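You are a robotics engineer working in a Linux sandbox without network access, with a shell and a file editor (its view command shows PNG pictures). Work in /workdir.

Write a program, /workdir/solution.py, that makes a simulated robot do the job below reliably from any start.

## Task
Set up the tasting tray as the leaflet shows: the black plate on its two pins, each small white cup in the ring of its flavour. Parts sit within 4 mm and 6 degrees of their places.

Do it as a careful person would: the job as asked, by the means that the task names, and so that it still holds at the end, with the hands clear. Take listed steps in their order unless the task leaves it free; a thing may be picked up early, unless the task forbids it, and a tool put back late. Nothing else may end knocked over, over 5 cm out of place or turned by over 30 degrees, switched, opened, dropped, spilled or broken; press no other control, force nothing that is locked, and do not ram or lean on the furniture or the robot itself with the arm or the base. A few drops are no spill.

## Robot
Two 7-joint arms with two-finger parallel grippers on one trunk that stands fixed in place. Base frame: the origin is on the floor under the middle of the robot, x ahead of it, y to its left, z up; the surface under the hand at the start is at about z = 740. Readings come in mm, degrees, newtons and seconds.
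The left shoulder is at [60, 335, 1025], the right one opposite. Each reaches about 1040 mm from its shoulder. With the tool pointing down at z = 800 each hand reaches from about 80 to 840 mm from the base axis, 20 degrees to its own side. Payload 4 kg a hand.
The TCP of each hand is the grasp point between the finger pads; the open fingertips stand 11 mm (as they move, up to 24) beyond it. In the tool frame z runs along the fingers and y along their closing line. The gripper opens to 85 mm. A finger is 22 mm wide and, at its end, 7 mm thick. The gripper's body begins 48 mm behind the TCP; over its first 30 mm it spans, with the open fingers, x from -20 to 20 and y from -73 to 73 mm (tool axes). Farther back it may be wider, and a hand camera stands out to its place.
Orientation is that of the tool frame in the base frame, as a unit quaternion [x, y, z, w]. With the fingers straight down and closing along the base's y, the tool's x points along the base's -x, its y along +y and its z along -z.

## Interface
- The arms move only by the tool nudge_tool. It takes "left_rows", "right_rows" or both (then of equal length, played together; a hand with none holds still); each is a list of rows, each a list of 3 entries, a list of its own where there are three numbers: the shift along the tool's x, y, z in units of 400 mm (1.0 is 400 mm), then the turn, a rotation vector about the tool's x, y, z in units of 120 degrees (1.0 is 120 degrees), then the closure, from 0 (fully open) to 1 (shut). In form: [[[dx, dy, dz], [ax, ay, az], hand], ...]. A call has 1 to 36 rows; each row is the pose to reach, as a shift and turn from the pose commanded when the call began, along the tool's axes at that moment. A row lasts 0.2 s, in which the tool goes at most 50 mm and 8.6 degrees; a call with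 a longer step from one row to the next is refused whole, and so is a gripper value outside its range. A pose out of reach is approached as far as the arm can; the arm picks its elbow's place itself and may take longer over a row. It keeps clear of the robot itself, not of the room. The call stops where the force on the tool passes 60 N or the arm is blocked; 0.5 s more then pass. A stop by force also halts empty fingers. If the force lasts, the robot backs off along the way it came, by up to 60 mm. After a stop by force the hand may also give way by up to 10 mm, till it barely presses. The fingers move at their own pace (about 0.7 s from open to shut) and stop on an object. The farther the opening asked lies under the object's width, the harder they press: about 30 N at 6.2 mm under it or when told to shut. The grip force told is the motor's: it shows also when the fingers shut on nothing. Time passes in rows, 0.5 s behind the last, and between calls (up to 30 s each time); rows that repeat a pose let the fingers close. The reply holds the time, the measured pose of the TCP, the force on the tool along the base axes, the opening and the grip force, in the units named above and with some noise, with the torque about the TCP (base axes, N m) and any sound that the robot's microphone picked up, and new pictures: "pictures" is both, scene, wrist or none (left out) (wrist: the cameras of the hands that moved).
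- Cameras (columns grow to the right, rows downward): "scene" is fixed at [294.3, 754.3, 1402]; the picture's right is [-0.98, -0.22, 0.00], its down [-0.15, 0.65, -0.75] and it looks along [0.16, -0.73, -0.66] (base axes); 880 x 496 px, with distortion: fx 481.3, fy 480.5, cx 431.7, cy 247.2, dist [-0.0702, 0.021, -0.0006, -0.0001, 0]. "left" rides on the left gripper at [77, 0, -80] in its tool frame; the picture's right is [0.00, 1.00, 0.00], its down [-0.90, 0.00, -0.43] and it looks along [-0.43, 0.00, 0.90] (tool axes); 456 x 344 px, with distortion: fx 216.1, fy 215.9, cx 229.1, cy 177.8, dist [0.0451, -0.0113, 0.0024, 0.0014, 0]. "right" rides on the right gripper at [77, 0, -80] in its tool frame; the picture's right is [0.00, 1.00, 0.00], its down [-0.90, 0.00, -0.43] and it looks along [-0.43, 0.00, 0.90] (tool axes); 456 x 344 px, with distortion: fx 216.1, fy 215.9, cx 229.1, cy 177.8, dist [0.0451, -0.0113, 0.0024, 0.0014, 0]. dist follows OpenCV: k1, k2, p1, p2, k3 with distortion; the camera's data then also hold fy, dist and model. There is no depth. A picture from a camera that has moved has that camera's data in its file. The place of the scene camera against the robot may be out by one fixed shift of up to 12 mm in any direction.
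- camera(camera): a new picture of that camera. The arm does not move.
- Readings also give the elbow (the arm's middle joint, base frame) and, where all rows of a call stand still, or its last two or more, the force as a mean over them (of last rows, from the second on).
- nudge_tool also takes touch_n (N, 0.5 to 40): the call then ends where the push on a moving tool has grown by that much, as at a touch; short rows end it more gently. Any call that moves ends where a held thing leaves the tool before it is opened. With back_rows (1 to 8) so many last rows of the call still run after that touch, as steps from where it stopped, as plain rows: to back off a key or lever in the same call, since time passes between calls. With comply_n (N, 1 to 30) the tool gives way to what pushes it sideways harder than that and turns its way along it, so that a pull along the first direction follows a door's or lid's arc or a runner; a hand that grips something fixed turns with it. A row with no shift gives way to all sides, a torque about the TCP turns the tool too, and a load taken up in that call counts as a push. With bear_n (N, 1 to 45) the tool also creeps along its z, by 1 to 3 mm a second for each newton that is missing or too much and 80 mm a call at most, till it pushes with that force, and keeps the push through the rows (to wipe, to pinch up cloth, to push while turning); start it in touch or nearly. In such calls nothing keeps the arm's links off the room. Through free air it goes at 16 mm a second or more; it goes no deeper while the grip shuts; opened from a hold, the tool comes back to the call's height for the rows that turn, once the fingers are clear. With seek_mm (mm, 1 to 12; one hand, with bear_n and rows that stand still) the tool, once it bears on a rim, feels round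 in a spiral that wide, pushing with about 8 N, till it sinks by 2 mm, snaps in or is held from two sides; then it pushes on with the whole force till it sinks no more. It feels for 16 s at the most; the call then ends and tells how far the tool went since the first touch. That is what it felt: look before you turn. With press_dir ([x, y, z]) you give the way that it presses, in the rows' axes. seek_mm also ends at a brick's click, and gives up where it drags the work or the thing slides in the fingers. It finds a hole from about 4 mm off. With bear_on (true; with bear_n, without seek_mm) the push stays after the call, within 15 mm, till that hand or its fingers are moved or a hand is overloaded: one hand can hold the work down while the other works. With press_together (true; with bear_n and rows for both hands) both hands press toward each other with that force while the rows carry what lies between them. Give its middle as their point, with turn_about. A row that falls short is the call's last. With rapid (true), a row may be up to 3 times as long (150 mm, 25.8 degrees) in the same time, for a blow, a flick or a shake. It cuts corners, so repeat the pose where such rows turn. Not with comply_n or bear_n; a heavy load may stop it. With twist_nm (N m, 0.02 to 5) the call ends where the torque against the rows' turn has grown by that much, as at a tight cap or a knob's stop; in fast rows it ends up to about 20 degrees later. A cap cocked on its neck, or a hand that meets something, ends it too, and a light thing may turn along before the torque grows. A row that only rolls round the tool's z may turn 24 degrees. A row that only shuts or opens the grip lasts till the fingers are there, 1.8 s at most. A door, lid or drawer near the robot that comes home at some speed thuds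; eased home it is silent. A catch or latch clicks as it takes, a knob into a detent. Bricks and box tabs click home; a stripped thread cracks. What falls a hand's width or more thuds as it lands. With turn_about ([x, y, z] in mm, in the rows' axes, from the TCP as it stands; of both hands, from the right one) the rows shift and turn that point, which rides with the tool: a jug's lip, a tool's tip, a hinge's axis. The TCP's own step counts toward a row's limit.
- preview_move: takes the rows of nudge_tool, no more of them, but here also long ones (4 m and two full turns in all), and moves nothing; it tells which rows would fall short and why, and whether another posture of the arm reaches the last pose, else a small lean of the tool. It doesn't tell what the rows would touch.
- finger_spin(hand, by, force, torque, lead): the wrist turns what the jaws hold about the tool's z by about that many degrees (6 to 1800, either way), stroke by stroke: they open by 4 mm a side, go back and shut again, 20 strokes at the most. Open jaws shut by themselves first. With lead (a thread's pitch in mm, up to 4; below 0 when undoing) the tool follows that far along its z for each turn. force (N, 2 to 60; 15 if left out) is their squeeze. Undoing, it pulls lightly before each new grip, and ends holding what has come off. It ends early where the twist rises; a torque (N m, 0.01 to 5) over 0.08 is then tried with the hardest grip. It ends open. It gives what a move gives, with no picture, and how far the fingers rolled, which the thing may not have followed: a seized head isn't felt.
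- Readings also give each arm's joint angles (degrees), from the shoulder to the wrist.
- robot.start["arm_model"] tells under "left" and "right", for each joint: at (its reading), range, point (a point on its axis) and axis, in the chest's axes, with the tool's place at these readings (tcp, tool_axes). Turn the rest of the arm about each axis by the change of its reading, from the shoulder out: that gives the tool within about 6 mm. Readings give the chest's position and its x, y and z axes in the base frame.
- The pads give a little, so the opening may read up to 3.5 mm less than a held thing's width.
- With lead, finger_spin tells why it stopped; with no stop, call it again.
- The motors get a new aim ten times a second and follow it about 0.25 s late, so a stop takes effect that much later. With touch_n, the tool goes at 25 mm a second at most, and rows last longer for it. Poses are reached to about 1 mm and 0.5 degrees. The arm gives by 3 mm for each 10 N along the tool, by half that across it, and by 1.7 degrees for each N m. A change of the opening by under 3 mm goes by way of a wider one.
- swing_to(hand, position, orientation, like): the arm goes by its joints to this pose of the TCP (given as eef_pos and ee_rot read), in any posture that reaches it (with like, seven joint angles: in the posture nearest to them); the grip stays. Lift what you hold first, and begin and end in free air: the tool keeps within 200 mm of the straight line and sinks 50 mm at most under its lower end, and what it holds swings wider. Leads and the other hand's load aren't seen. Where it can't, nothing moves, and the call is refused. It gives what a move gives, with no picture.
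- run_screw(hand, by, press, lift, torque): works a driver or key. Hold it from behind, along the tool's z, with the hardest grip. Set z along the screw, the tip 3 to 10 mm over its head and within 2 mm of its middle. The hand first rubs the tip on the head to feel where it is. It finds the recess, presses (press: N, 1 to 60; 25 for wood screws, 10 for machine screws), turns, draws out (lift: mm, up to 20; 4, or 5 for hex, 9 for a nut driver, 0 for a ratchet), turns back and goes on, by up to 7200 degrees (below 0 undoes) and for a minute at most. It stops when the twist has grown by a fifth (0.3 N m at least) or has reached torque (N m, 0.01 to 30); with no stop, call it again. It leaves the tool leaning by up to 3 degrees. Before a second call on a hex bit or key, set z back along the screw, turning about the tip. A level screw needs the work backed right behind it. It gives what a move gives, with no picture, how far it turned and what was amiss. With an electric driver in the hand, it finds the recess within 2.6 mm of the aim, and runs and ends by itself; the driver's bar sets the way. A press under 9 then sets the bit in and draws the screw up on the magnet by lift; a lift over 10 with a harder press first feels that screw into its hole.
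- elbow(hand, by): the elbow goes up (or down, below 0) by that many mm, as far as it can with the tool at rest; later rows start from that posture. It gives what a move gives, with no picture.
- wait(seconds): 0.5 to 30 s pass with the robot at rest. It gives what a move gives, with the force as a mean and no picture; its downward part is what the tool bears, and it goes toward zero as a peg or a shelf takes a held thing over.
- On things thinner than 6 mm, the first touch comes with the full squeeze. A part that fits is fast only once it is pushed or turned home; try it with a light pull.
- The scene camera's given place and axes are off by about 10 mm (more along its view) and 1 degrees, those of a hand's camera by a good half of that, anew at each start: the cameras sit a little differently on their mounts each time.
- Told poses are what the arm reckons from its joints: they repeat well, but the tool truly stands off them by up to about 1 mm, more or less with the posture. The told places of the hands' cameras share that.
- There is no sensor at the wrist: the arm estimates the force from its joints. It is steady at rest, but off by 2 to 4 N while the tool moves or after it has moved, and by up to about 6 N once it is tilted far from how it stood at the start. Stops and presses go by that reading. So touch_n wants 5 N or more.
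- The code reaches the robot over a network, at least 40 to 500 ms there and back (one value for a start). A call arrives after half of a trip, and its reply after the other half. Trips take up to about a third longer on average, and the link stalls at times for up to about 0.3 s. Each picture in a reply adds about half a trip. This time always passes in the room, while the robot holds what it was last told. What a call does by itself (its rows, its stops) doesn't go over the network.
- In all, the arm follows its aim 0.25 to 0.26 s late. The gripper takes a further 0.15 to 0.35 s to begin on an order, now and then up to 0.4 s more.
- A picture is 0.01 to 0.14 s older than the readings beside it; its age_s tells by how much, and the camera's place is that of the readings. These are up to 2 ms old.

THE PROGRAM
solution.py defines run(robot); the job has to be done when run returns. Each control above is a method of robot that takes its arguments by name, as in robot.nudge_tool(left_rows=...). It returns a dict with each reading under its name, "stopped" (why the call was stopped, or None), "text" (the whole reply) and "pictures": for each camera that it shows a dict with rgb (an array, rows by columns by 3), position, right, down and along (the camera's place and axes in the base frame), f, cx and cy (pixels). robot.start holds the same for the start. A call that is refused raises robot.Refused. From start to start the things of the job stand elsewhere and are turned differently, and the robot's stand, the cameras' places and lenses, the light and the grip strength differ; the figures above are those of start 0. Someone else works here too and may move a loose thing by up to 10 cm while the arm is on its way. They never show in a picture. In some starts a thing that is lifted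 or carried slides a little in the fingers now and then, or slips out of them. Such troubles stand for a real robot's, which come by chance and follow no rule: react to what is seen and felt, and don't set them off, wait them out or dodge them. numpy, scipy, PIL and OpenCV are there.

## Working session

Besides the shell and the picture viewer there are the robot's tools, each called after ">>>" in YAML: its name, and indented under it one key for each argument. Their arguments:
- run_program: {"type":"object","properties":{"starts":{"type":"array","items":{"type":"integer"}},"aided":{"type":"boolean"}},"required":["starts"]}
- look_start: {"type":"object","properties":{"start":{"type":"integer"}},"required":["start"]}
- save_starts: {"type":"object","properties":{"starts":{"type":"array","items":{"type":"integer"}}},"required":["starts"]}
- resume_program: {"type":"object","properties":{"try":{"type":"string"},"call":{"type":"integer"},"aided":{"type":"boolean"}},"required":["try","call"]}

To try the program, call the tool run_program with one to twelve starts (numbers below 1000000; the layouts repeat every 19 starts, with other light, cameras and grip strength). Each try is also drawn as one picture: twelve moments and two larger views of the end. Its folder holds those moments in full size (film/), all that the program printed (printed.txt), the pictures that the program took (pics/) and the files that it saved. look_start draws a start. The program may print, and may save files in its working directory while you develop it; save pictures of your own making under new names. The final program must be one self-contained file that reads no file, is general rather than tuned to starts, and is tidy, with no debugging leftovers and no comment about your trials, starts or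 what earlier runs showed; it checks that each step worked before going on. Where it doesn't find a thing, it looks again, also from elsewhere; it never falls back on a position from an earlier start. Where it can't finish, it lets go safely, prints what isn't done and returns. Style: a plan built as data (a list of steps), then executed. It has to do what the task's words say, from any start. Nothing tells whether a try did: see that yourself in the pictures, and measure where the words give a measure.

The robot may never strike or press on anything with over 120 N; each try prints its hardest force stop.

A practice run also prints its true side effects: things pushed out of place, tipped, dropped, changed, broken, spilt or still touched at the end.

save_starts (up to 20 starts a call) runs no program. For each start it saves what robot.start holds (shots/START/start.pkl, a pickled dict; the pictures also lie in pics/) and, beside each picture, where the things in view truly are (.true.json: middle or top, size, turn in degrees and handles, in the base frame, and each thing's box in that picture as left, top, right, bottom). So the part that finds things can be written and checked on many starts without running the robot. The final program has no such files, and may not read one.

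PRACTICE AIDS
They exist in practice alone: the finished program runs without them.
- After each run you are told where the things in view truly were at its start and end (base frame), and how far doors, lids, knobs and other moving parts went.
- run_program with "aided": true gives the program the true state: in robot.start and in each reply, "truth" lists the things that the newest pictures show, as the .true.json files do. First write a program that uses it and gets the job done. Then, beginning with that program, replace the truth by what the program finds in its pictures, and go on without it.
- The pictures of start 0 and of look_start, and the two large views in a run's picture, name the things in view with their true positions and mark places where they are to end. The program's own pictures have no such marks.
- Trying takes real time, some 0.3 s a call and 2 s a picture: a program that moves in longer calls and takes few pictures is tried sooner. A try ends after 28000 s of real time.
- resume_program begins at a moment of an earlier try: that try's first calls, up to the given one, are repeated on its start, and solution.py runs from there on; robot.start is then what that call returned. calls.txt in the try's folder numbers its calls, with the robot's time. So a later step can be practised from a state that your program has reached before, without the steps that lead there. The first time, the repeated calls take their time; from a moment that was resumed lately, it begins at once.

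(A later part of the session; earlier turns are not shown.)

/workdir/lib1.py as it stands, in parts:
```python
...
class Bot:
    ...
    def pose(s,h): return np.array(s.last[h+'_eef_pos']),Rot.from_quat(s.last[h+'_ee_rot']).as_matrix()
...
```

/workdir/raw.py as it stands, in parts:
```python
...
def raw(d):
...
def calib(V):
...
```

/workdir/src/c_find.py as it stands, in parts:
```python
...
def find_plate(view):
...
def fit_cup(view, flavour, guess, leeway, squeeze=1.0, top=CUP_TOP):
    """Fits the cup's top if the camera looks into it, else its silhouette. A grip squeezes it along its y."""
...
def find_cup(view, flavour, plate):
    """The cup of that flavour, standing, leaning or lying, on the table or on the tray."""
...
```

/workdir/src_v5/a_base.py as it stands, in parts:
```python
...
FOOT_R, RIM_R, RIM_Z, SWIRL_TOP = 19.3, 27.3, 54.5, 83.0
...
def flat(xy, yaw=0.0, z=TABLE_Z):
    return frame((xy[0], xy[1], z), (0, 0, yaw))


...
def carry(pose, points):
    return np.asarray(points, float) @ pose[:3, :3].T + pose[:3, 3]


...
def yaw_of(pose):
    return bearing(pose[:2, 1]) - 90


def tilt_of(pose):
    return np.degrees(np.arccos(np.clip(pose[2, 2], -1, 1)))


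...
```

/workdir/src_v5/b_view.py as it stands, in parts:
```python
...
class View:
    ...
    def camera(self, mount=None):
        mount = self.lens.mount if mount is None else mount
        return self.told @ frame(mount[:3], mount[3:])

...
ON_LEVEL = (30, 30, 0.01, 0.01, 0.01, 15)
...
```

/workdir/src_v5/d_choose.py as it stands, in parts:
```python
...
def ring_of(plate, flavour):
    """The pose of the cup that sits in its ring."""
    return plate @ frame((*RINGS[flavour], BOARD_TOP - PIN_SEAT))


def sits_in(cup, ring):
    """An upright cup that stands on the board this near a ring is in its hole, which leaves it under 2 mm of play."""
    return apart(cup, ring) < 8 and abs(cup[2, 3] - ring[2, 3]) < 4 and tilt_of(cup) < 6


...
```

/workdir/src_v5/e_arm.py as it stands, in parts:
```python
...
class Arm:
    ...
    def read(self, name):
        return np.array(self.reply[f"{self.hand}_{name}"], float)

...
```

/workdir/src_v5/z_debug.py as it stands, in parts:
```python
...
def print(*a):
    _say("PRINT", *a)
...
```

```bash
cd /workdir && wc -l src/*.py && cat src/f_job.py
```

```text
  148 src/a_base.py
  213 src/b_view.py
  174 src/c_find.py
  187 src/d_choose.py
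  109 src/e_arm.py
  338 src/f_job.py
   73 src/z_debug.py
 1242 total
# ---------------------------------------------------------------- the job

# Where the hands go to look over the table (hand, x, y, lean); the far ones only if a part is missing.
OVERVIEWS = [("right", 460, -170, 12), ("right", 640, -170, 12), ("left", 460, 350, 12), ("left", 640, 350, 12)]
FAR_OVERVIEWS = [("left", 520, 600, 12), ("left", 760, 480, 25), ("left", 740, 140, 25), ("left", 440, 80, 12),
                 ("right", 740, -60, 25), ("right", 740, -380, 25), ("right", 460, -430, 12)]
OVERVIEW_Z = 1080

# Openings asked of the gripper: firm enough to carry a cup and too light to dent it.
CUP_GRIP = {"chocolate": 51.5, "strawberry": 49.7, "green tea": 49.7, "mango": 49.7}
LEAST_SQUEEZE = 2.0
# A step is given up after so many rounds, or when the same trouble has come so many times.
ROUNDS, REPEATS = 20, 7


class Job:
    """What is known of the parts, and the steps. A step returns True once it sees its work done."""

    def __init__(self, robot):
        self.robot = robot
        self.arms = {hand: Arm(robot, hand) for hand in SIDE}
        self.arm = self.arms["right"]
        self.known = {}
        self.sure = set()
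        self.tried = Counter()
        self.cup_grip = dict(CUP_GRIP)
        self.taken_from = None
        self.troubled = False

    def carry_out(self, step):
        """Repeats the step until it sees its work done; returns whether it did."""
        troubles = []
        for _ in range(ROUNDS):
            try:
                if self.troubled:
                    self.let_go()
                    if len(troubles) % 3 == 0:
                        self.start_afresh()
                if step.action(self, *step.arguments):
                    return True
            except (Trouble, self.robot.Refused) as trouble:
                print(f"{step.title}: {trouble}")
                self.troubled = True
                troubles.append(str(trouble))
                if troubles.count(str(trouble)) == REPEATS:
                    break
        return False

    def use(self, hand):
        """One arm works at a time; the other one waits aside."""
        if hand != self.arm.hand:
            self.arm.travel(self.arm.rest_pose)
            self.arm = self.arms[hand]
        return self.arm

    # ---- looking

    def look_at(self, pose, hand, twist=0):
        self.use(hand).travel(vantage(hand, pose[:3, 3], twist))
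        return self.arm.picture()

    def past_cups(self, view):
        return view.behind([carry(self.known[name], 1.08 * BODIES[name]) for name in RINGS if name in self.known])

    def note(self, view, names):
        """Notes where the view shows these parts; returns the names of those that it does."""
        seen = set()
        for name in names:
            if name == "board":
                found = find_board(view)
            elif name == "plate":
                bare = self.past_cups(view)
                found = name in self.sure and follow(bare, name, self.known[name]) or find_plate(bare)
            else:
                found = find_cup(view, name, self.known.get("plate"))
            if found:
                seen.add(name)
                if name not in self.sure or apart(found.pose, self.known[name]) > 10:
                    self.known[name] = found.pose
                    self.sure.discard(name)
        return seen

    def survey(self, *wanted):
        """Looks over the table, and from further places as long as a wanted part is missing."""
        views, missing = [], set(wanted)
        for hand, x, y, lean in sorted(OVERVIEWS, key=lambda place: place[0] != self.arm.hand) + FAR_OVERVIEWS:
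            if missing or len(views) < len(OVERVIEWS):
                self.use(hand).travel(tool_pose((x, y, OVERVIEW_Z), 180, lean))
                views.append(self.arm.picture())
                missing -= self.note(views[-1], [*RINGS, *(missing - set(RINGS))])
        if missing:
            raise Trouble(f"not found: {', '.join(sorted(missing))}")
        return views

    def locate(self, name):
        """The pose of the part, from a close look; it is searched for if it is not where it was last seen."""
        for searched in (False, True, True):
            if name in self.sure:
                break
            if searched or name not in self.known:
                self.survey(name)
            for _ in range(3):
                last = self.known[name]
                hand = min(SIDE, key=lambda hand: apart(last, frame(SHOULDER[hand])) - 150 * (hand == self.arm.hand)
                           + 1000 * (not self.arms[hand].lens.calibrated))
                if name not in self.note(self.look_at(last, hand), ["plate", *RINGS]):
                    break
                if apart(last, self.known[name]) < 60:
                    self.sure.add(name)
                    break
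        if name not in self.sure:
            raise Trouble(f"the {name} cannot be made out from close by")
        return self.known[name]

    def measure_board(self):
        """The pose of the board, with x toward its thick pin."""
        if "board" not in self.sure:
            if "board" not in self.known:
                self.survey("board")
            last = self.known.pop("board")
            views = [self.look_at(last, "left", twist) for twist in (-45, 0, 45)]
            self.note(views[-1], ["board"])
            found = fit(views, BOARD, self.known.get("board", last), ON_LEVEL)
            if found.support < 0.75 or apart(found.pose, last) > 40:
                raise Trouble("the board is not where it was")
            self.known["board"] = facing_thick_pin(views, found.pose)
            self.sure.add("board")
        return self.known["board"]

    # ---- handling

    def close_on(self, name):
        arm = self.arm
        if name in RINGS:
            arm.pinch(self.cup_grip[name])
            self.cup_grip[name] = min(self.cup_grip[name], arm.read("opening") - LEAST_SQUEEZE)
        else:
            arm.grip(0)
        if not arm.holds or abs(arm.read("opening") - self.cup_grip.get(name, 2 * KNOB_R)) > 6:
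            raise Trouble("the fingers missed it")

    def take(self, name, grasp):
        """Grips the part; returns its pose in the tool's frame."""
        arm, tool = self.arm, grasp.tool
        held = np.linalg.inv(tool) @ grasp.part
        self.sure.discard(name)
        arm.asked = arm.ajar = grasp.opening
        arm.travel(raised(tool, HOVER))
        for height, leeway in ((HOVER, 10), (0, 4)):
            view = arm.picture()
            found = follow(view, name, tool @ held)
            if not found or apart(found.pose, tool @ held) > leeway:
                raise Trouble("it has moved")
            tool = found.pose @ np.linalg.inv(held)
            arm.move(raised(tool, height), 10, within=1.0)
            if height and arm.lower(tool) > 3:
                raise Trouble("the hand met something on its way down")
        self.close_on(name)
        self.taken_from = arm.tool
        return np.linalg.inv(arm.tool) @ found.pose

    def check_hold(self, name, held):
        """A new picture, and the pose in the tool's frame that the part has in it."""
        view, tool = self.arm.picture(), self.arm.tool
        found = find_held(view, name, tool @ held, tool, self.arm.read("opening"))
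        if not found or not self.arm.holds:
            raise Trouble("it is no longer safely in the fingers")
        self.known[name] = found.pose
        return view, np.linalg.inv(tool) @ found.pose

    def check_seat(self, name, view, seat):
        """The part's place, as the view past the held part shows it."""
        base = "plate" if name in RINGS else "board"
        if name in RINGS:
            found = follow(self.past_cups(view), base, self.known[base])
        else:
            holes = [carry(self.known[name], circle(HOLE_R - 3, PLATE_TOP / 2, 24, middle)) for middle in RINGS.values()]
            view = self.past_cups(view).behind([carry(self.known[name], 1.02 * BODIES[name])], holes)
            found = best_of([fit([view], BOARD, self.known[base], (0.5, 0.5, 0.01, 0.01, 0.01, 0.1), (5, 3, 2))], 0.6, 60)
        if not found:
            self.sure.discard(base)
            raise Trouble(f"the {base} is not where it was")
        return found.pose @ np.linalg.inv(self.known[base]) @ seat

    def give(self, name, held, trip):
        """Carries the part to the trip's end and sets it down there."""
        arm, seat = self.arm, trip.give.part
        floor, above = floor_around(self.known, name, seat), carrying_height(self.known, name, trip)

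        def high(tool):
            return raised(tool, max(0, above - lowest(tool @ held, BODIES[name])))

        arm.move(out_from_under(self.known, name) @ arm.tool, 5)
        arm.move(high(arm.tool), 15)
        _, held = self.check_hold(name, held)
        over = high(seat @ np.linalg.inv(held))
        arm.travel(short_of(over, name) if trip.final else over, np.vstack([HAND, carry(held, BODIES[name])]), above, 25)
        view, held = self.check_hold(name, held)
        if trip.final:
            seat = self.check_seat(name, view, seat)
        arm.move(high(seat @ np.linalg.inv(held)), 15)
        entry = (38 if name in RINGS else 22) if trip.final else 12
        for _ in range(3):
            before = held
            arm.move(raised(seat @ np.linalg.inv(held), entry), 10, within=0.7)
            _, held = self.check_hold(name, held)
            if miss(held, before) < 1:
                break
        if arm.lower(clear_of(floor - 1, raised(seat @ np.linalg.inv(held), -1))) > 6:
            raise Trouble("it does not go down into its place")
        self.known[name] = seat
        self.release()

    def release(self):
        self.arm.grip(self.arm.ajar)
        self.taken_from = None
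        self.arm.rise()

    def let_go(self):
        """Puts what the hand still holds back where it was taken from, and lifts the hand clear."""
        arm = self.arm
        arm.wait(0.5)
        if self.taken_from is not None and arm.holds:
            arm.travel(raised(self.taken_from, 110), above=TRAVEL_Z + 50, pace=25)
            arm.lower(self.taken_from)
        self.release()
        self.troubled = False

    def start_afresh(self):
        """Brings the arm back to its first posture, and trusts no earlier look."""
        self.withdraw()
        self.arm.swing_to_rest()
        self.sure.clear()

    def make_room(self, name):
        """Pushes a tipped cup that no hand can take into the open, or else moves its nearest neighbour aside."""
        push = best_push(self.known, name)
        if not push:
            near = [(apart(pose, self.known[name]), other) for other, pose in self.known.items()
                    if other in RINGS and pose[2, 3] < TABLE_Z + 5 and apart(pose, self.known[name]) < 140]
            if not near:
                raise Trouble("no finger can get at it where it is")
            self.locate(min(near)[1])
            return self.bring_toward(min(near)[1], None)
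        arm = self.use(push.hand)
        self.sure.discard(name)
        arm.asked = arm.ajar = NEARLY_SHUT
        arm.travel(raised(push.start, HOVER))
        if arm.lower(push.start) < 3:
            arm.play(arm.way(arm.tool, push.end, 4), touch_n=10)
        arm.rise()

    def bring_toward(self, name, place):
        """Brings the part to its place if one trip can, else to a free spot from which that is easier."""
        pose = self.known[name]
        takes = grasps(self.known, name, pose, TIPPED_LEANS if tilt_of(pose) > 30 else LEANS)
        takes = {hold: grasp._replace(cost=grasp.cost + self.tried[name, hold] ** 2 / 2)
                 for hold, grasp in takes.items() if self.arms[hold[0]].lens.calibrated}
        if not takes and name in RINGS and tilt_of(pose) > 30:
            return self.make_room(name)
        gives = {} if place is None else grasps(self.known, name, place, LEANS)
        trip = best_trip(takes, gives, True)
        if not trip:
            spots = free_spots(self.survey(), 60 if name in RINGS else 150, pose[:2, 3])
            trip = trip_by_way(self.known, name, takes, gives, spots[:40 if name in RINGS else 10])
        self.tried[name, trip.hold] += 1
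        self.use(trip.hold[0])
        self.give(name, self.take(name, trip.take), trip)

    # ---- steps

    def clear_view(self):
        for arm in self.arms.values():
            arm.swing_to_rest()
        return all(miss(arm.tool, arm.rest_pose) < 20 for arm in self.arms.values())

    def find_parts(self):
        return bool(self.survey("board", "plate"))

    def calibrate(self, hand, z):
        """Learns how the hand's camera sits from three views of the plate, which lies level at that height."""
        if "plate" not in self.known:
            self.survey("plate")
        last = self.known.pop("plate")
        self.sure.discard("plate")
        self.known["plate"] = calibrate_on_plate([self.look_at(last, hand, twist) for twist in (-90, 0, 90)], z)
        self.sure.add("plate")
        return True

    def seat_plate(self):
        plate = self.locate("plate")
        if abs(plate[2, 3] - TABLE_Z - PIN_SEAT) < 3 and tilt_of(plate) < 2.5:
            self.known["plate"] = flat(plate[:2, 3], yaw_of(plate), TABLE_Z + PIN_SEAT)
            return True
        hides_board = "board" not in self.sure and plate[2, 3] > TABLE_Z + 6
        self.bring_toward("plate", None if hides_board else raised(self.measure_board(), PIN_SEAT))
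        return False

    def seat_cup(self, flavour):
        cup = self.locate(flavour)
        plate = self.locate("plate")
        self.known["plate"] = flat(plate[:2, 3], yaw_of(plate), TABLE_Z + PIN_SEAT)
        self.known["board"] = flat(plate[:2, 3], yaw_of(plate))
        ring = ring_of(self.known["plate"], flavour)
        if sits_in(cup, ring):
            return True
        self.bring_toward(flavour, ring)
        return False

    def check_tray(self):
        self.sure.clear()
        return all(self.seat_cup(flavour) for flavour in RINGS)

    def withdraw(self):
        self.arm.travel(self.arm.rest_pose)
        return True


Step = namedtuple("Step", "title action arguments", defaults=[()])

PLAN = [
    Step("move both arms aside", Job.clear_view),
    Step("find the board and the plate", Job.find_parts),
    Step("calibrate the left camera", Job.calibrate, ("left", TABLE_Z)),
    Step("put the plate on its pins", Job.seat_plate),
    Step("calibrate the right camera", Job.calibrate, ("right", TABLE_Z + PIN_SEAT)),
    *(Step(f"put the {flavour} cup in its ring", Job.seat_cup, (flavour,)) for flavour in RINGS),
    Step("check the tray", Job.check_tray),
    Step("take the hands away", Job.withdraw),
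]


def run(robot):
    job = Job(robot)
    undone = list(itertools.dropwhile(job.carry_out, PLAN))
    if undone and job.carry_out(undone[-1]):
        undone.pop()
    print("Not done: " + "; ".join(step.title for step in undone) if undone else "The tray is set.")
```

```bash
cd /workdir && cat src/e_arm.py
```

```text
# ---------------------------------------------------------------- the arms

class Arm:
    """One arm with its gripper and its camera."""

    def __init__(self, robot, hand):
        self.robot, self.hand = robot, hand
        self.reply = robot.start
        self.asked = self.ajar = FULL_OPEN
        self.lens = Lens()
        self.rest_pose = tool_pose(REST[hand], 180, 12)

    def read(self, name):
        return np.array(self.reply[f"{self.hand}_{name}"], float)

    @property
    def tool(self):
        return frame(self.read("eef_pos"), Rotation.from_quat(self.read("ee_rot")).as_rotvec(degrees=True))

    @property
    def holds(self):
        return self.read("grasp_force") > 1 and self.read("opening") > KNOB_R

    def picture(self):
        shot = self.robot.camera(camera=self.hand)["pictures"][self.hand]
        return View(shot, self.lens, self.tool, float(self.read("opening")))

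    def wait(self, seconds):
        self.reply = self.robot.wait(seconds=seconds)

    def play(self, poses, last_opening=None, **options):
        """Goes through the poses, one row each; returns why the arm was stopped, if it was."""
        openings = [self.asked] * len(poses)
        if last_opening is not None:
            self.asked = openings[-1] = last_opening
        rows = [[(step[:3, 3] / 400).tolist(), (turn_of(step) / 120).tolist(), 1 - opening / FULL_OPEN]
                for step, opening in zip(np.linalg.inv(self.tool) @ poses, openings)]
        self.reply = self.robot.nudge_tool(**{f"{self.hand}_rows": rows}, **options)
        return self.reply["stopped"]

    def way(self, start, goal, pace):
        """A straight way in steps of that length; the hand turns the way round that its wrist allows."""
        twist = -SIDE[self.hand] * self.read("joint angles")[6]
        swing = posture(self.hand, goal)[2] - twist + wrap(easy_yaw(self.hand, goal[:, 3]) - easy_yaw(self.hand, start[:, 3]))
        swing += wrap(yaw_of(goal) - yaw_of(start) - swing)
        rest = turn_of(np.linalg.inv(nudged(start, np.r_[0, 0, 0, 0, 0, swing])) @ goal)
        shift = goal[:3, 3] - start[:3, 3]
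        count = int(max(np.linalg.norm(shift) / pace, (abs(swing) + np.linalg.norm(rest)) / min(7, pace / 4))) + 1
        return [nudged(start, share * np.r_[shift, 0, 0, swing]) @ frame(rotation=share * rest)
                for share in np.arange(1, count + 1) / count]

    def move(self, goal, pace=40, within=3.0):
        """Moves straight through free air, and makes sure that the tool has arrived."""
        for _ in range(5):
            if miss(self.tool, goal) < within:
                return
            way = [within_reach(self.hand, pose) for pose in self.way(self.tool, goal, pace)[:-1]]
            stopped = self.play((way + [goal, goal])[:22])
            if stopped:
                raise Trouble(f"the {self.hand} arm was stopped: {stopped}")
        if miss(self.tool, goal) > 3 * within + 2:
            raise Trouble(f"the {self.hand} arm does not reach its aim")

    def travel(self, goal, load=HAND, above=TRAVEL_Z, pace=40):
        """Goes up, across with the hand and its load above that height, and down."""
        start = self.tool
        z = max(pose[2, 3] + above - lowest(pose, load) for pose in [start] + self.way(start, goal, pace))
        for pose in (start, goal):
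            self.move(raised(pose, max(0, z - pose[2, 3])), pace, within=6)
        self.move(goal, pace)

    def rise(self):
        """Lifts the empty hand clear; there the fingers have room to open."""
        self.move(raised(self.tool, max(0, TRAVEL_Z - lowest(self.tool))), 15, within=6)
        self.ajar = AJAR
        self.grip(AJAR)

    def lower(self, goal):
        """Goes down gently to the goal or a touch, and returns by how much it is still too high.

        The force reading drifts, so a touch well above the goal counts only if it comes again at once.
        """
        left = self.tool[2, 3] - goal[2, 3]
        while True:
            stopped = self.play(self.way(self.tool, goal, 4) + [goal], touch_n=7)
            before, left = left, self.tool[2, 3] - goal[2, 3]
            if not stopped or "force" not in stopped or left < 3 or before - left < 3:
                return left

    def grip(self, opening):
        if opening != self.asked:
            self.play([self.tool], opening)

    def pinch(self, opening):
        """Closes on a soft thing without crushing it.

        The fingers start to close during a small dip that the faintest touch ends, and settle while the
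        arm waits, so that no further row drives them into the yielding wall.
        """
        low, high = raised(self.tool, -3), raised(self.tool, 4) @ frame(rotation=(0, 0, 3))
        self.play([low, low, high, high])
        self.play([raised(low, 2)], opening, touch_n=0.5, twist_nm=0.02)
        self.wait(2)

    def swing_to_rest(self):
        self.reply = self.robot.swing_to(hand=self.hand, position=list(REST[self.hand]), like=[0, 20, 0, 85, 0, 65, 0],
                                         orientation=Rotation.from_matrix(self.rest_pose[:3, :3]).as_quat().tolist())
```

```bash
cd /workdir && cat src/c_find.py
```

```text
# ---------------------------------------------------------------- finding parts

def best_of(fits, support, length):
    good = [one for one in fits if one.support > support and one.length > length]
    return max(good, key=lambda one: one.support, default=None)


def find_board(view):
    """The board, up to a quarter turn."""
    plan = view.from_above(1.0 * view.coloured("wood") - view.coloured("table"), TABLE_Z + BOARD_TOP)
    xy = PLAN_CELL * (np.moveaxis(np.indices((111, 111)), 0, -1) - 55)
    guesses = []
    for yaw in range(0, 90, 5):
        out = np.abs(xy @ flat((0, 0), yaw)[:2, :2]).max(axis=2) - BOARD_HALF
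        match = cv2.filter2D(plan, -1, np.float32((out < 0) + 1.0 * (np.abs(out + 8) < 8) - (np.abs(out - 8) < 8)),
                             borderType=cv2.BORDER_CONSTANT)
        cell = np.unravel_index(match.argmax(), match.shape)
        guesses.append((match.max(), yaw, PLAN_FROM + PLAN_CELL * np.array(cell)))
    _, yaw, place = max(guesses, key=lambda guess: guess[0])
    return best_of([fit([view], BOARD, flat(place, yaw), ON_LEVEL)], 0.7, 200)


def facing_thick_pin(views, board):
    """The board's pose with x toward its thick pin. The seats are grey; a pin's side mirrors the wood."""
    seats, pins = np.zeros(4), np.zeros(4)
    poses = [board @ frame(rotation=(0, 0, 90 * quarter)) for quarter in range(4)]
    seat = circle(SEAT_R - 2.5, PIN_SEAT, 24, (PIN_X, 0))
    pin = np.vstack([circle(THICK_R - 1.5, PIN_SEAT + z, 24, (PIN_X, 0)) for z in (0, 2, 4)])
    for view in views:
        if any(sample(view.free, view.project(carry(pose, seat))[None]).min() < 1 for pose in poses):
            continue
        for quarter, pose in enumerate(poses):
            on_seat, on_pin = (np.log(sample(view.rgb, view.project(carry(pose, spot))[None])[0] + 0.04)
                               for spot in (seat, pin))
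            seats[quarter] += np.mean(np.abs(on_seat[:, 0] - on_seat[:, 2]))
            red, _, blue = on_pin.mean(axis=0) - np.median(on_seat, axis=0)
            pins[quarter] += 3 * (red - blue) - blue
    if not seats.any():
        raise Trouble("the pins of the board are not in view")
    first = int(np.argmin(seats[:2] + seats[2:]))
    return poses[first if pins[first] > pins[first + 2] else first + 2]


def find_plate(view):
    radius = PLAN_CELL * np.hypot(*(np.indices((33, 33)) - 16))
    ring, around = np.abs(radius - (RING_R + HOLE_R) / 2) < 6, np.abs(radius - RING_R - 10) < 4
    kernel = np.float32(ring / ring.sum() - around / around.sum())
    fits = []
    for z in TABLE_Z + np.array([0, 0.5, 1]) * PIN_SEAT:
        rings = {flavour: cv2.filter2D(view.from_above(view.coloured(flavour), z + PLATE_TOP), -1, kernel)
                 for flavour in RINGS}
        guesses = []
        for yaw in range(0, 360, 5):
            steps = {name: np.round(flat((0, 0), yaw)[:2, :2] @ xy / PLAN_CELL).astype(int) for name, xy in RINGS.items()}
            match = sum(np.roll(rings[flavour], -step, axis=(0, 1)) for flavour, step in steps.items())
            guesses.append((match.max(), yaw, np.unravel_index(match.argmax(), match.shape)))
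        score, yaw, cell = max(guesses)
        if score > 0.7:
            fits.append(fit([view], PLATE, flat(PLAN_FROM + PLAN_CELL * np.array(cell), yaw, z), ANY_WAY))
    return best_of(fits, 0.6, 200)


def calibrate_on_plate(views, z):
    """Finds the camera's place on its mount that makes the views agree on a level plate at that height.

    Returns the plate's pose.
    """
    lens, plates = views[0].lens, [find_plate(view) for view in views]
    if not all(plates):
        raise Trouble("the plate is not in view")
    slope = np.vstack([np.c_[np.eye(3, 2), -view.told[:3, :3]] for view in views])
    places = np.concatenate([plate.pose[:3, 3] - (0, 0, z) for plate in plates])
    x, y, *shift = np.linalg.lstsq(slope, places, rcond=None)[0]
    lens.mount = np.r_[shift, 0, 0, 0]
    plate = fit(views, PLATE, flat((x, y), yaw_of(plates[0].pose), z), ON_LEVEL, (9, 7, 5, 4, 2.5, 2), with_mount=True)
    if plate.support < 0.8 or np.linalg.norm(lens.mount[:3]) > 35:
        lens.mount = np.zeros(6)
        raise Trouble("the views of the plate do not agree")
    lens.calibrated = True
    return plate.pose


def likeness(view, flavour, cup):
    """From 0 to 1: how well the colours in the picture agree with a cup of that flavour in that pose."""
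    around, wall, swirl = 1, 2, 3
    labels = np.zeros(view.free.shape, np.uint8)
    layers = [(WALL, wall), (SWIRL, swirl)]
    if carry(np.linalg.inv(cup), view.camera()[:3, 3])[2] < RIM_Z:
        layers.reverse()
    for points, label in [(1.5 * SWIRL - (0, 0, 0.5 * RIM_Z), around)] + layers:
        view.paint(labels, carry(cup, points), label)
    white = view.coloured("pale") & ~view.coloured("table") & (view.rgb[..., 0] > 0.55)
    counts, tinted, white = (np.bincount(labels[where], minlength=4) for where in (view.free, view.coloured(flavour), white))
    return (tinted[swirl] / (counts[swirl] + tinted[around] / 2 + tinted[wall] + 20)
            * (1 - (counts[wall] - white[wall]) / (counts[wall] + 2 * counts[swirl] + 1)))


def tipped(swirl, heading, tilt):
    """The pose of a cup that has tipped toward that heading, with the middle of its swirl at that place."""
    return flat(swirl, heading, swirl[2]) @ frame(rotation=(0, tilt, 0)) @ frame((0, 0, -RIM_Z - 3 - tilt / 13))


def fit_cup(view, flavour, guess, leeway, squeeze=1.0, top=CUP_TOP):
    """Fits the cup's top if the camera looks into it, else its silhouette. A grip squeezes it along its y."""
    to_camera = carry(np.linalg.inv(guess), view.camera()[:3, 3]) - (0, 0, RIM_Z)
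    distance = np.linalg.norm(to_camera)
    if to_camera[2] > 0.5 * distance or tilt_of(guess) < 70:
        pieces, clear = top, view.behind([carry(guess, SWIRL[SWIRL[:, 2] > RIM_Z])])
    else:
        pieces, clear = CUP_SIDE, view
    pieces = [piece._replace(points=(piece.points - (0, 0, RIM_Z)) * (squeeze ** -0.5, squeeze, 1)) for piece in pieces]
    rim = fit([clear.shrunk(min(1.0, distance / 200))], pieces, guess @ frame((0, 0, RIM_Z)), leeway, (8, 6, 4, 3, 2))
    cup = rim.pose @ frame((0, 0, -RIM_Z))
    return Fit(cup, rim.support * likeness(view, flavour, cup), rim.length)


def at_rest(cup, plate):
    """A cup is either on the table beside the tray, or off the table and on the tray."""
    out = np.inf if plate is None else np.abs(carry(np.linalg.inv(plate) @ cup, (0, 0, RIM_Z / 2))[:2]).max()
    if abs(lowest(cup, WALL) - TABLE_Z) < 4:
        return out > BOARD_HALF - 10
    return lowest(cup, WALL) > TABLE_Z and out < BOARD_HALF + 10


def patches(view, colour):
    """The middles of the patches of that colour that lie wholly in the picture, the largest first."""
    tinted = cv2.morphologyEx(view.coloured(colour).astype(np.uint8), cv2.MORPH_OPEN, np.ones((7, 7), np.uint8))
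    _, labels, sizes, middles = cv2.connectedComponentsWithStats(tinted)
    cut = {0, *labels[[0, -1]].ravel(), *labels[:, [0, -1]].ravel()}
    return [middles[label] for label in np.argsort(-sizes[:, cv2.CC_STAT_AREA]) if label not in cut]


def find_cup(view, flavour, plate):
    """The cup of that flavour, standing, leaning or lying, on the table or on the tray."""
    fits = []
    for middle in patches(view, flavour)[:4]:
        sight = view.camera()[:3, 3] - view.at_height(middle, TABLE_Z)
        for tilt, z in CUP_RESTS if sight[2] > 0.62 * np.linalg.norm(sight) else ():
            guesses = [tipped(view.at_height(middle, TABLE_Z + z), heading, tilt) for heading in range(0, 360, 20 if tilt else 360)]
            alike = [likeness(view, flavour, guess) for guess in guesses]
            if max(alike) > 0.3:
                fits.append(fit_cup(view, flavour, guesses[np.argmax(alike)], ON_LEVEL))
    standing = [one for one in fits if tilt_of(one.pose) < 5]
    lying = [one._replace(support=0.8 * one.support) for one in fits if tilt_of(one.pose) > LYING_TILT - 5]
    askew = [fit_cup(view, flavour, one.pose, ANY_WAY) for one in sorted(fits, key=lambda one: one.support)[-2:]]
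    fits = standing + lying + [one._replace(support=0.68 * one.support) for one in askew]
    return best_of([one for one in fits if at_rest(one.pose, plate)], 0.27, 60)


def follow(view, name, pose):
    """The part that was last seen in that pose, if it is still there."""
    if name == "plate":
        return best_of([fit([view], PLATE, pose, ON_LEVEL)], 0.6, 120)
    return best_of([fit_cup(view, name, pose, SHIFTED)], 0.2, 50)


def find_held(view, name, expected, tool, opening):
    """The part between the fingers. It may have slid down, and in sliding have swung about their closing line."""
    swings = [tool @ frame(rotation=(0, swing, 0)) @ np.linalg.inv(tool) @ expected for swing in (0, -13, 13, -26, 26)]
    slides = [[raised(pose, -slide) for slide in range(0, 30, 5)] for pose in swings]
    if name == "plate":
        fits = (fit([view], PLATE, guess, ANY_WAY, spans=(14, 9, 6, 4, 2.5, 2)) for guess in itertools.chain(*slides))
        return next((one for one in fits if one.support > 0.75 and one.length > 300), None)
    view, squeeze = copy.copy(view), min(1.0, (opening - 0.7) / CUP_WIDTH)
    view.free = np.ones_like(view.free)
    guesses = [max(poses, key=lambda pose: likeness(view, name, pose)) for poses in slides]
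    fits = [fit_cup(view, name, guesses[0], SLID, squeeze, CUP_CLOSE_UP)]
    trust = 1.0 if miss(fits[0].pose, expected) > 7 else 0.75
    for guess in guesses:
        swung = fit_cup(view, name, guess, SWUNG, squeeze, CUP_CLOSE_UP)
        fits.append(swung._replace(support=swung.support * (trust - tilt_of(np.linalg.inv(expected) @ swung.pose) / 170)))
    return best_of(fits, 0.2, 50)
```

```bash
cd /workdir && cat src/a_base.py; grep -n "def sits_in" -A14 src/d_choose.py; grep -n "def ring_of" -A6 src/d_choose.py; cat raw.py; cat mk.sh; cat sm.sh; cat exp/res.py
```

```text
"""Sets up the tasting tray: the plate on its two pins, then each cup in the ring of its flavour.

Lengths are in mm and angles in degrees. A pose is a 4 x 4 matrix in the base frame; the frame of a
part has its origin in the middle of its foot.
"""
import copy
import itertools
from collections import Counter, namedtuple

import cv2
import numpy as np
from scipy import ndimage
from scipy.spatial import cKDTree
from scipy.spatial.transform import Rotation

TABLE_Z = 740.0

BOARD_HALF, BOARD_TOP = 100.0, 17.0
PIN_X, PIN_SEAT, PIN_TOP = 83.0, 40.0, 54.0
SEAT_R, THICK_R = 11.0, 6.0

PLATE_HALF, PLATE_TOP, RING_R, HOLE_R = 97.0, 6.0, 33.0, 25.0
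KNOB_R, KNOB_TOP = 12.0, 42.0
RINGS = {"chocolate": (-50, 50), "strawberry": (50, 50), "green tea": (-50, -50), "mango": (50, -50)}

FOOT_R, RIM_R, RIM_Z, SWIRL_TOP = 19.3, 27.3, 54.5, 83.0
CUP_WIDTH, LYING_TILT, LYING_Z = 55.7, 81.0, 29.0
# How a cup may come to rest: its tilt, and the height of its swirl's middle above the table.
CUP_RESTS = [(0, RIM_Z + 3), (0, RIM_Z + 3 + BOARD_TOP), (0, RIM_Z + 3 + PIN_SEAT + PLATE_TOP),
             (40, 55), (40, 90), (60, 82), (LYING_TILT, LYING_Z), (LYING_TILT, LYING_Z + PIN_SEAT + PLATE_TOP)]

SHOULDER = {"left": np.array([60.0, 335, 1025]), "right": np.array([60.0, -335, 1025])}
SIDE = {"left": 1, "right": -1}
REST = {"left": (450, 660, 1080), "right": (480, -480, 1080)}
UPPER_ARM, FOREARM, WRIST_BACK, REACH = 421.0, 314.0, 309.5, (275.0, 712.0)
CAMERA_AT = np.array([77.0, 0, -80])
FULL_OPEN, AJAR, NARROW, NEARLY_SHUT = 85.3, 76.0, 62.0, 12.0


class Trouble(Exception):
    """A step did not go as planned."""


# ---------------------------------------------------------------- geometry

def turn(vector):
    return cv2.Rodrigues(np.radians(np.asarray(vector, float)))[0]


def turn_of(matrix):
    return Rotation.from_matrix(matrix[:3, :3]).as_rotvec(degrees=True)


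def frame(place=(0, 0, 0), rotation=(0, 0, 0)):
    pose = np.eye(4)
    pose[:3, :3], pose[:3, 3] = turn(rotation), place
    return pose


def flat(xy, yaw=0.0, z=TABLE_Z):
    return frame((xy[0], xy[1], z), (0, 0, yaw))


def nudged(pose, change):
    """The pose shifted by change[:3] and turned about its own origin by change[3:]."""
    new = frame(pose[:3, 3] + change[:3], change[3:6])
    new[:3, :3] = new[:3, :3] @ pose[:3, :3]
    return new


def raised(pose, by):
    return frame((0, 0, by)) @ pose


def carry(pose, points):
    return np.asarray(points, float) @ pose[:3, :3].T + pose[:3, 3]


def wrap(angle):
    return (angle + 180) % 360 - 180


def bearing(vector):
    return np.degrees(np.arctan2(vector[1], vector[0]))


def yaw_of(pose):
    return bearing(pose[:2, 1]) - 90


def tilt_of(pose):
    return np.degrees(np.arccos(np.clip(pose[2, 2], -1, 1)))


def apart(a, b):
    """The distance of two poses as seen from above."""
    return np.linalg.norm(a[:2, 3] - b[:2, 3])


def miss(a, b):
    """How far two poses differ: in mm or in degrees, whichever is more."""
    return max(np.linalg.norm(a[:3, 3] - b[:3, 3]), np.linalg.norm(turn_of(np.linalg.inv(a) @ b)))


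def circle(radius, z, count, centre=(0, 0)):
    angles = np.linspace(0, 2 * np.pi, count, endpoint=False)
    return np.c_[centre[0] + radius * np.cos(angles), centre[1] + radius * np.sin(angles), np.full(count, z)]


def tool_pose(place, yaw, lean):
    """Fingers down, closing on a level line; a positive lean swings their tips to the camera's side."""
    return flat(place, yaw, place[2]) @ frame(rotation=(0, 180 + lean, 0))


def easy_yaw(hand, place):
    """The yaw in the middle of the wrist's range: the camera is on the far side of the hand."""
    return bearing(np.asarray(place)[:2] - SHOULDER[hand][:2]) + 180


def posture(hand, tool):
    """The distance from shoulder to wrist, the wrist's bend and its twist, with the elbow up."""
    to_wrist = carry(tool, (0, 0, -WRIST_BACK)) - SHOULDER[hand]
    stretch = np.linalg.norm(to_wrist)
    dip = np.arccos(np.clip((stretch ** 2 + FOREARM ** 2 - UPPER_ARM ** 2) / (2 * stretch * FOREARM), -1, 1))
    pitch = np.arcsin(to_wrist[2] / stretch) - dip
    forearm = np.r_[np.cos(pitch) * to_wrist[:2] / np.linalg.norm(to_wrist[:2]), np.sin(pitch)] @ tool[:3, :3]
    return stretch, np.degrees(np.arccos(forearm[2])), bearing(forearm)


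def strain(hand, tool):
    """How awkward the pose is for that arm; infinite if the arm cannot take it."""
    stretch, bend, twist = posture(hand, tool)
    if REACH[0] < stretch < REACH[1] and 15 < bend < 112 and abs(twist) < 165:
        return ((stretch - 500) / 220) ** 4 + ((bend - 58) / 48) ** 4 + (twist / 130) ** 2
    return np.inf


def within_reach(hand, tool):
    """The pose, drawn toward the shoulder if it would overstretch the arm."""
    to_wrist = carry(tool, (0, 0, -WRIST_BACK)) - SHOULDER[hand]
    return frame(min(0, REACH[1] / np.linalg.norm(to_wrist) - 1) * to_wrist * (1, 1, 0)) @ tool


def finger_length(opening):
    """How far the fingertips stand beyond the TCP."""
    return np.sqrt(57.15 ** 2 - (opening / 2 - 5.4) ** 2) - 32.5


49:def sits_in(cup, ring):
50-    """An upright cup that stands on the board this near a ring is in its hole, which leaves it under 2 mm of play."""
51-    return apart(cup, ring) < 8 and abs(cup[2, 3] - ring[2, 3]) < 4 and tilt_of(cup) < 6
52-
53-
54-def floor_around(known, name, pose):
55-    """The height of what lies under the fingertips when they hold the part in that pose."""
56-    if name == "plate":
57-        return pose[2, 3] + PLATE_TOP
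58-    over_plate = np.abs(carry(np.linalg.inv(known["plate"]) @ pose, (0, 0, RIM_Z))[:2]).max() < PLATE_HALF
59-    return known["plate"][2, 3] + PLATE_TOP if over_plate else TABLE_Z
60-
61-
62-def clear_of(floor, tool):
63-    return raised(tool, max(0.0, floor + 2 - lowest(tool, FINGERTIPS)))
44:def ring_of(plate, flavour):
45-    """The pose of the cup that sits in its ring."""
46-    return plate @ frame((*RINGS[flavour], BOARD_TOP - PIN_SEAT))
47-
48-
49-def sits_in(cup, ring):
50-    """An upright cup that stands on the board this near a ring is in its hole, which leaves it under 2 mm of play."""
exec(open('/workdir/dev.py').read())
import json
MOUNT=np.eye(4); MOUNT[:3,3]=CAMERA_AT
def raw(d):
    lens={h:Lens() for h in SHOULDER}; out={}
    for f in sorted(glob.glob(d+'/pics/*.png')):
        n,h=os.path.basename(f)[:-4].split('_')
        if n=='000' or h=='scene': continue
        shot=json.load(open(f[:-4]+'.json')); shot['rgb']=np.array(Image.open(f).convert('RGB'))
        cam=frame(shot['position']); cam[:3,:3]=Rotation.from_matrix(np.c_[shot['right'],shot['down'],shot['along']]).as_matrix()
        M=frame(CAMERA_AT); a=np.radians(25.5); M[:3,:3]=np.c_[[0,1,0],[-np.cos(a),0,-np.sin(a)],[-np.sin(a),0,np.cos(a)]]
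        tool=cam@np.linalg.inv(M)
        v=View(shot,lens[h],tool,85.3); v.hand=h; v.tool=tool; v.n=int(n); out[int(n)]=v
    return out
def calib(V):
    ks=sorted(V)
    for h,z in (('left',740),('right',780)):
        for i in range(len(ks)-2):
            vs=[V[k] for k in ks[i:i+3]]
            if all(v.hand==h for v in vs) and all(abs(abs(wrap(yaw_of(a.tool)-yaw_of(b.tool)))-90)<20 for a,b in zip(vs,vs[1:])):
                try: calibrate_on_plate(vs,z); break
                except Trouble: pass
    for v in V.values(): v.free=v.beside_fingers(v.tool,76)
#!/bin/sh
cd /workdir; cat src/[a-y]_*.py "$@" > solution.py; python3 -c "import solution" && wc -l solution.py
#!/bin/sh
for d in /workdir/runs/$1_start*; do echo "== $d"; grep "PRINT\|DROP\|stage\|Error\|END" $d/out.txt | sed 's/PRINT //; s/put the //; s/ in its ring//; s/; the commanded.*//; s/\[array.*//; s/the \(left\|right\) arm was stopped: //' | grep -v "on purpose" | sed "s, t1[0-9.]*,,g; s,  *, ,g" | cut -c1-130 | uniq -c; done

PLAN[2]=Step("calibrate the left camera", Job.calibrate, ("left", TABLE_Z+PIN_SEAT))
```

```bash
cd /workdir && cat > t350.py <<'E'
exec(open('/workdir/raw.py').read())
V=raw('runs/063_start350'); calib(V)
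print(sorted(V))
for k in sorted(V):
    if k<150: continue
    v=V[k]
    p=find_plate(v)
    if not p: print(k,v.hand,'noplate'); continue
    plate=flat(p.pose[:2,3],yaw_of(p.pose),780)
    c=find_cup(v,'mango',plate)
    ring=ring_of(plate,'mango')
    f=fit_cup(v,'mango',ring,ON_LEVEL)
    s=''
    if c:
        rim=carry(c.pose,(0,0,RIM_Z))-carry(ring,(0,0,RIM_Z))
        s=f"tilt {tilt_of(c.pose):.1f} sup {c.support:.2f} rim off {np.round(rim,1)} foot {np.round(c.pose[:3,3]-ring[:3,3],1)} sits {sits_in(c.pose,ring)}"
    print(k,v.hand,round(v.camera()[2,3]),s,'| upright',round(f.support,2),np.round(f.pose[:3,3]-ring[:3,3],1))
E
python3 t350.py; sed -n 335,380p runs/063_start350/calls.txt | cut -c1-220
```

```text
[6, 9, 13, 16, 19, 21, 24, 28, 30, 33, 36, 40, 49, 53, 56, 59, 62, 65, 71, 75, 78, 80, 83, 88, 92, 97, 100, 102, 108, 110, 113, 116, 121, 124, 126, 132, 134, 137, 140, 145, 147, 151, 156, 162, 164, 167, 170, 175, 181, 183, 186, 189, 191, 195, 198, 202, 208, 210, 213, 220, 223, 227, 233, 235, 238, 245, 247, 250, 253, 255, 261, 264, 267, 273, 275, 279, 285, 289, 293, 299, 301, 308, 312, 317, 319, 321, 325, 327, 332, 334, 337, 339, 342, 344, 348, 351, 354, 357, 364, 366, 372, 378, 381, 383, 388, 394, 398]
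151 left noplate
156 left noplate
162 left 1000  | upright 0.05 [ 1.2 -6.9 -0. ]
164 left noplate
167 left noplate
170 left noplate
175 left noplate
181 left noplate
183 left 1180 tilt 38.8 sup 0.46 rim off [  1.5   1.4 -11.3] foot [ 23.2 -25.    0.8] sits False | upright 0.48 [-0.5  0.6  0. ]
186 left 1182 tilt 0.0 sup 0.53 rim off [-0.6  2.1 -0. ] foot [-0.6  2.1 -0. ] sits True | upright 0.64 [-0.7  1.6 -0. ]
189 right noplate
191 right 1178  | upright 0.0 [0. 0. 0.]
195 left 998 tilt 21.6 sup 0.52 rim off [-0.4  1.3 -0.8] foot [-1.  21.3  3. ] sits False | upright 0.46 [-0.8  4.3  0. ]
198 left 962 tilt 0.0 sup 0.51 rim off [-0.7  4.4  0. ] foot [-0.7  4.4  0. ] sits True | upright 0.48 [-0.7  4.3  0. ]
202 left 902 tilt 0.0 sup 0.68 rim off [-0.6  4.1 -0. ] foot [-0.6  4.1 -0. ] sits True | upright 0.65 [-0.6  4.1  0. ]
208 left 986  | upright 0.02 [ 3.9 -4.7 -0. ]
210 left 972  | upright 0.01 [ 3.8 -1.1 -0. ]
213 left noplate
220 left 1000 tilt 20.3 sup 0.50 rim off [-0.8 -2.  -3.4] foot [-19.   -7.2   0. ] sits False | upright 0.45 [-4.  -2.6  0. ]
223 left 961 tilt 0.0 sup 0.48 rim off [-3.8 -2.5  0. ] foot [-3.8 -2.5  0. ] sits True | upright 0.49 [-3.7 -2.5  0. ]
227 left 900 tilt 0.0 sup 0.61 rim off [-3.7 -2.5 -0. ] foot [-3.7 -2.5 -0. ] sits True | upright 0.61 [-3.7 -2.5 -0. ]
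233 left noplate
235 left noplate
238 left noplate
245 left 1000 tilt 21.2 sup 0.49 rim off [-4.9 -1.6 -3.1] foot [14.6  1.1  0.6] sits False | upright 0.45 [-5.4 -1.7 -0. ]
247 left 1182 tilt 0.0 sup 0.41 rim off [-5.5 -2.  -0. ] foot [-5.5 -2.  -0. ] sits True | upright 0.49 [-1.4 -1.3 -0. ]
250 left 1180 tilt 53.4 sup 0.53 rim off [-5.4 -2.  -4. ] foot [-45.4 -19.9  18. ] sits False | upright 0.46 [-1.8 -1.1 -0. ]
253 right noplate
255 right 1178  | upright 0.0 [0. 0. 0.]
261 left 1017 tilt 11.8 sup 0.50 rim off [-2.3 -1.1 -2.7] foot [-13.4  -2.3  -1.6] sits False | upright 0.44 [-1.7 -1.1 -0. ]
264 left 971 tilt 51.1 sup 0.53 rim off [-1.9 -1.2 -2.9] foot [-43.7  -8.   17.4] sits False | upright 0.52 [-5.4 -1.9 -0. ]
267 left 910 tilt 0.0 sup 0.50 rim off [-5.1 -1.7 -0. ] foot [-5.1 -1.7 -0. ] sits True | upright 0.5 [-5.1 -1.7 -0. ]
273 left 996 tilt 10.2 sup 0.29 rim off [-7.6 -2.6 66.6] foot [ 2.  -1.6 67.4] sits False | upright 0.04 [ 1.7 -0.2  0. ]
275 left noplate
279 left noplate
285 left 999 tilt 19.1 sup 0.50 rim off [-4.3 -2.6 -4.6] foot [12.4  3.7 -1.6] sits False | upright 0.38 [-5.2 -3.  -0. ]
289 left 959 tilt 6.5 sup 0.48 rim off [-4.7 -2.8 -2.3] foot [ 1.3 -1.2 -1.9] sits False | upright 0.47 [-4.9 -2.9 -0. ]
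293 left 898 tilt 0.0 sup 0.60 rim off [-4.7 -2.7 -0. ] foot [-4.7 -2.7 -0. ] sits True | upright 0.61 [-4.7 -2.7 -0. ]
299 left noplate
301 left noplate
308 left noplate
312 left noplate
317 left 999 tilt 20.2 sup 0.50 rim off [-3.7 -1.8 -4.4] foot [14.9  1.3 -1.1] sits False | upright 0.4 [-4.6 -1.9 -0. ]
319 left 1181 tilt 0.0 sup 0.39 rim off [-4.3 -2.1 -0. ] foot [-4.3 -2.1 -0. ] sits True | upright 0.45 [-0.2 -1.3 -0. ]
321 left 1181 tilt 39.1 sup 0.55 rim off [-3.6 -2.8 -9.9] foot [-34.3 -18.5   2.3] sits False | upright 0.44 [-0.9 -1.3 -0. ]
325 right noplate
327 right 1178  | upright 0.0 [0. 0. 0.]
332 left 1001 tilt 11.3 sup 0.51 rim off [-1.3 -0.  -4. ] foot [-11.9  -1.6  -2.9] sits False | upright 0.41 [-0.8  0.1 -0. ]
334 left 1023 tilt 10.8 sup 0.48 rim off [-0.7  0.7 -8.2] foot [-10.3   4.2  -7.3] sits False | upright 0.42 [-0.6 -0.9 -0. ]
337 left 1181 tilt 0.0 sup 0.38 rim off [-4.6 -2.  -0. ] foot [-4.6 -2.  -0. ] sits True | upright 0.43 [-0.2 -1.3 -0. ]
339 left 1181 tilt 38.5 sup 0.54 rim off [ -3.9  -2.7 -12. ] foot [-33.5 -19.2  -0.1] sits False | upright 0.53 [-3.6 -1.7 -0. ]
342 right noplate
344 right 1177  | upright 0.0 [0. 0. 0.]
348 left 1000 tilt 11.9 sup 0.51 rim off [-1.2 -0.  -4.2] foot [-12.4  -1.1  -3. ] sits False | upright 0.41 [-0.6  0.  -0. ]
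351 left 1004 tilt 30.0 sup 0.53 rim off [-1.4 -1.3 -4.2] foot [-27.6  -8.8   3.1] sits False | upright 0.43 [-4.6 -2.  -0. ]
354 left 964 tilt 5.7 sup 0.48 rim off [-5.2 -2.5 -3.4] foot [ 0.2 -2.6 -3.2] sits True | upright 0.48 [-5.1 -2.2 -0. ]
357 left 904 tilt 0.0 sup 0.49 rim off [-4.2 -1.7 -0. ] foot [-4.2 -1.7 -0. ] sits True | upright 0.51 [-4.2 -1.7 -0. ]
364 left noplate
366 left 991  | upright 0.03 [ 2.2 -8.4 -0. ]
372 left 935 tilt 0.0 sup 0.58 rim off [ 0.7  4.2 29. ] foot [ 0.7  4.2 29. ] sits False | upright 0.04 [ 1.2 -6.1 -0. ]
378 left 999 tilt 20.4 sup 0.52 rim off [-0.6  2.3 -4.5] foot [ 5.3 20.3 -1.1] sits False | upright 0.41 [-0.9  1.4 -0. ]
381 left 985 tilt 24.7 sup 0.51 rim off [-1.   3.5 -4.7] foot [ 4.8 25.6  0.3] sits False | upright 0.39 [-0.3  6.7 -0. ]
383 left noplate
388 left noplate
394 left 1015  | upright 0.05 [ 4.8  4.5 -0. ]
398 left 958 tilt 23.5 sup 0.47 rim off [-1.8  1.7 30.5] foot [ 9.2 20.5 35. ] sits False | upright 0.15 [-0.2 -4.7 -0. ]
335 735.5 s camera
336 739.8 s nudge_tool
337 740.0 s camera
338 741.6 s nudge_tool
339 742.5 s nudge_tool
340 745.2 s wait
341 747.3 s nudge_tool
342 747.5 s camera
343 749.1 s nudge_tool
344 754.3 s nudge_tool
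345 756.4 s nudge_tool
346 757.4 s nudge_tool
347 757.6 s camera
348 760.1 s nudge_tool
349 761.8 s nudge_tool
350 762.9 s nudge_tool
351 763.1 s camera
352 765.7 s nudge_tool
353 767.1 s nudge_tool
354 768.4 s nudge_tool
355 769.6 s wait
356 771.5 s nudge_tool
357 776.6 s nudge_tool
358 778.9 s nudge_tool
359 779.8 s nudge_tool
360 780.7 s nudge_tool
361 781.6 s nudge_tool
362 782.8 s wait
363 783.6 s nudge_tool
364 784.5 s nudge_tool
365 785.4 s nudge_tool
366 786.3 s nudge_tool
367 787.2 s nudge_tool
368 788.4 s wait
369 789.2 s nudge_tool
370 790.1 s nudge_tool
371 791.0 s nudge_tool
372 791.9 s nudge_tool
373 792.8 s nudge_tool
374 794.0 s wait
375 794.9 s nudge_tool
376 795.7 s nudge_tool
377 796.6 s nudge_tool
378 797.5 s nudge_tool
379 798.4 s nudge_tool
380 799.6 s wait
```

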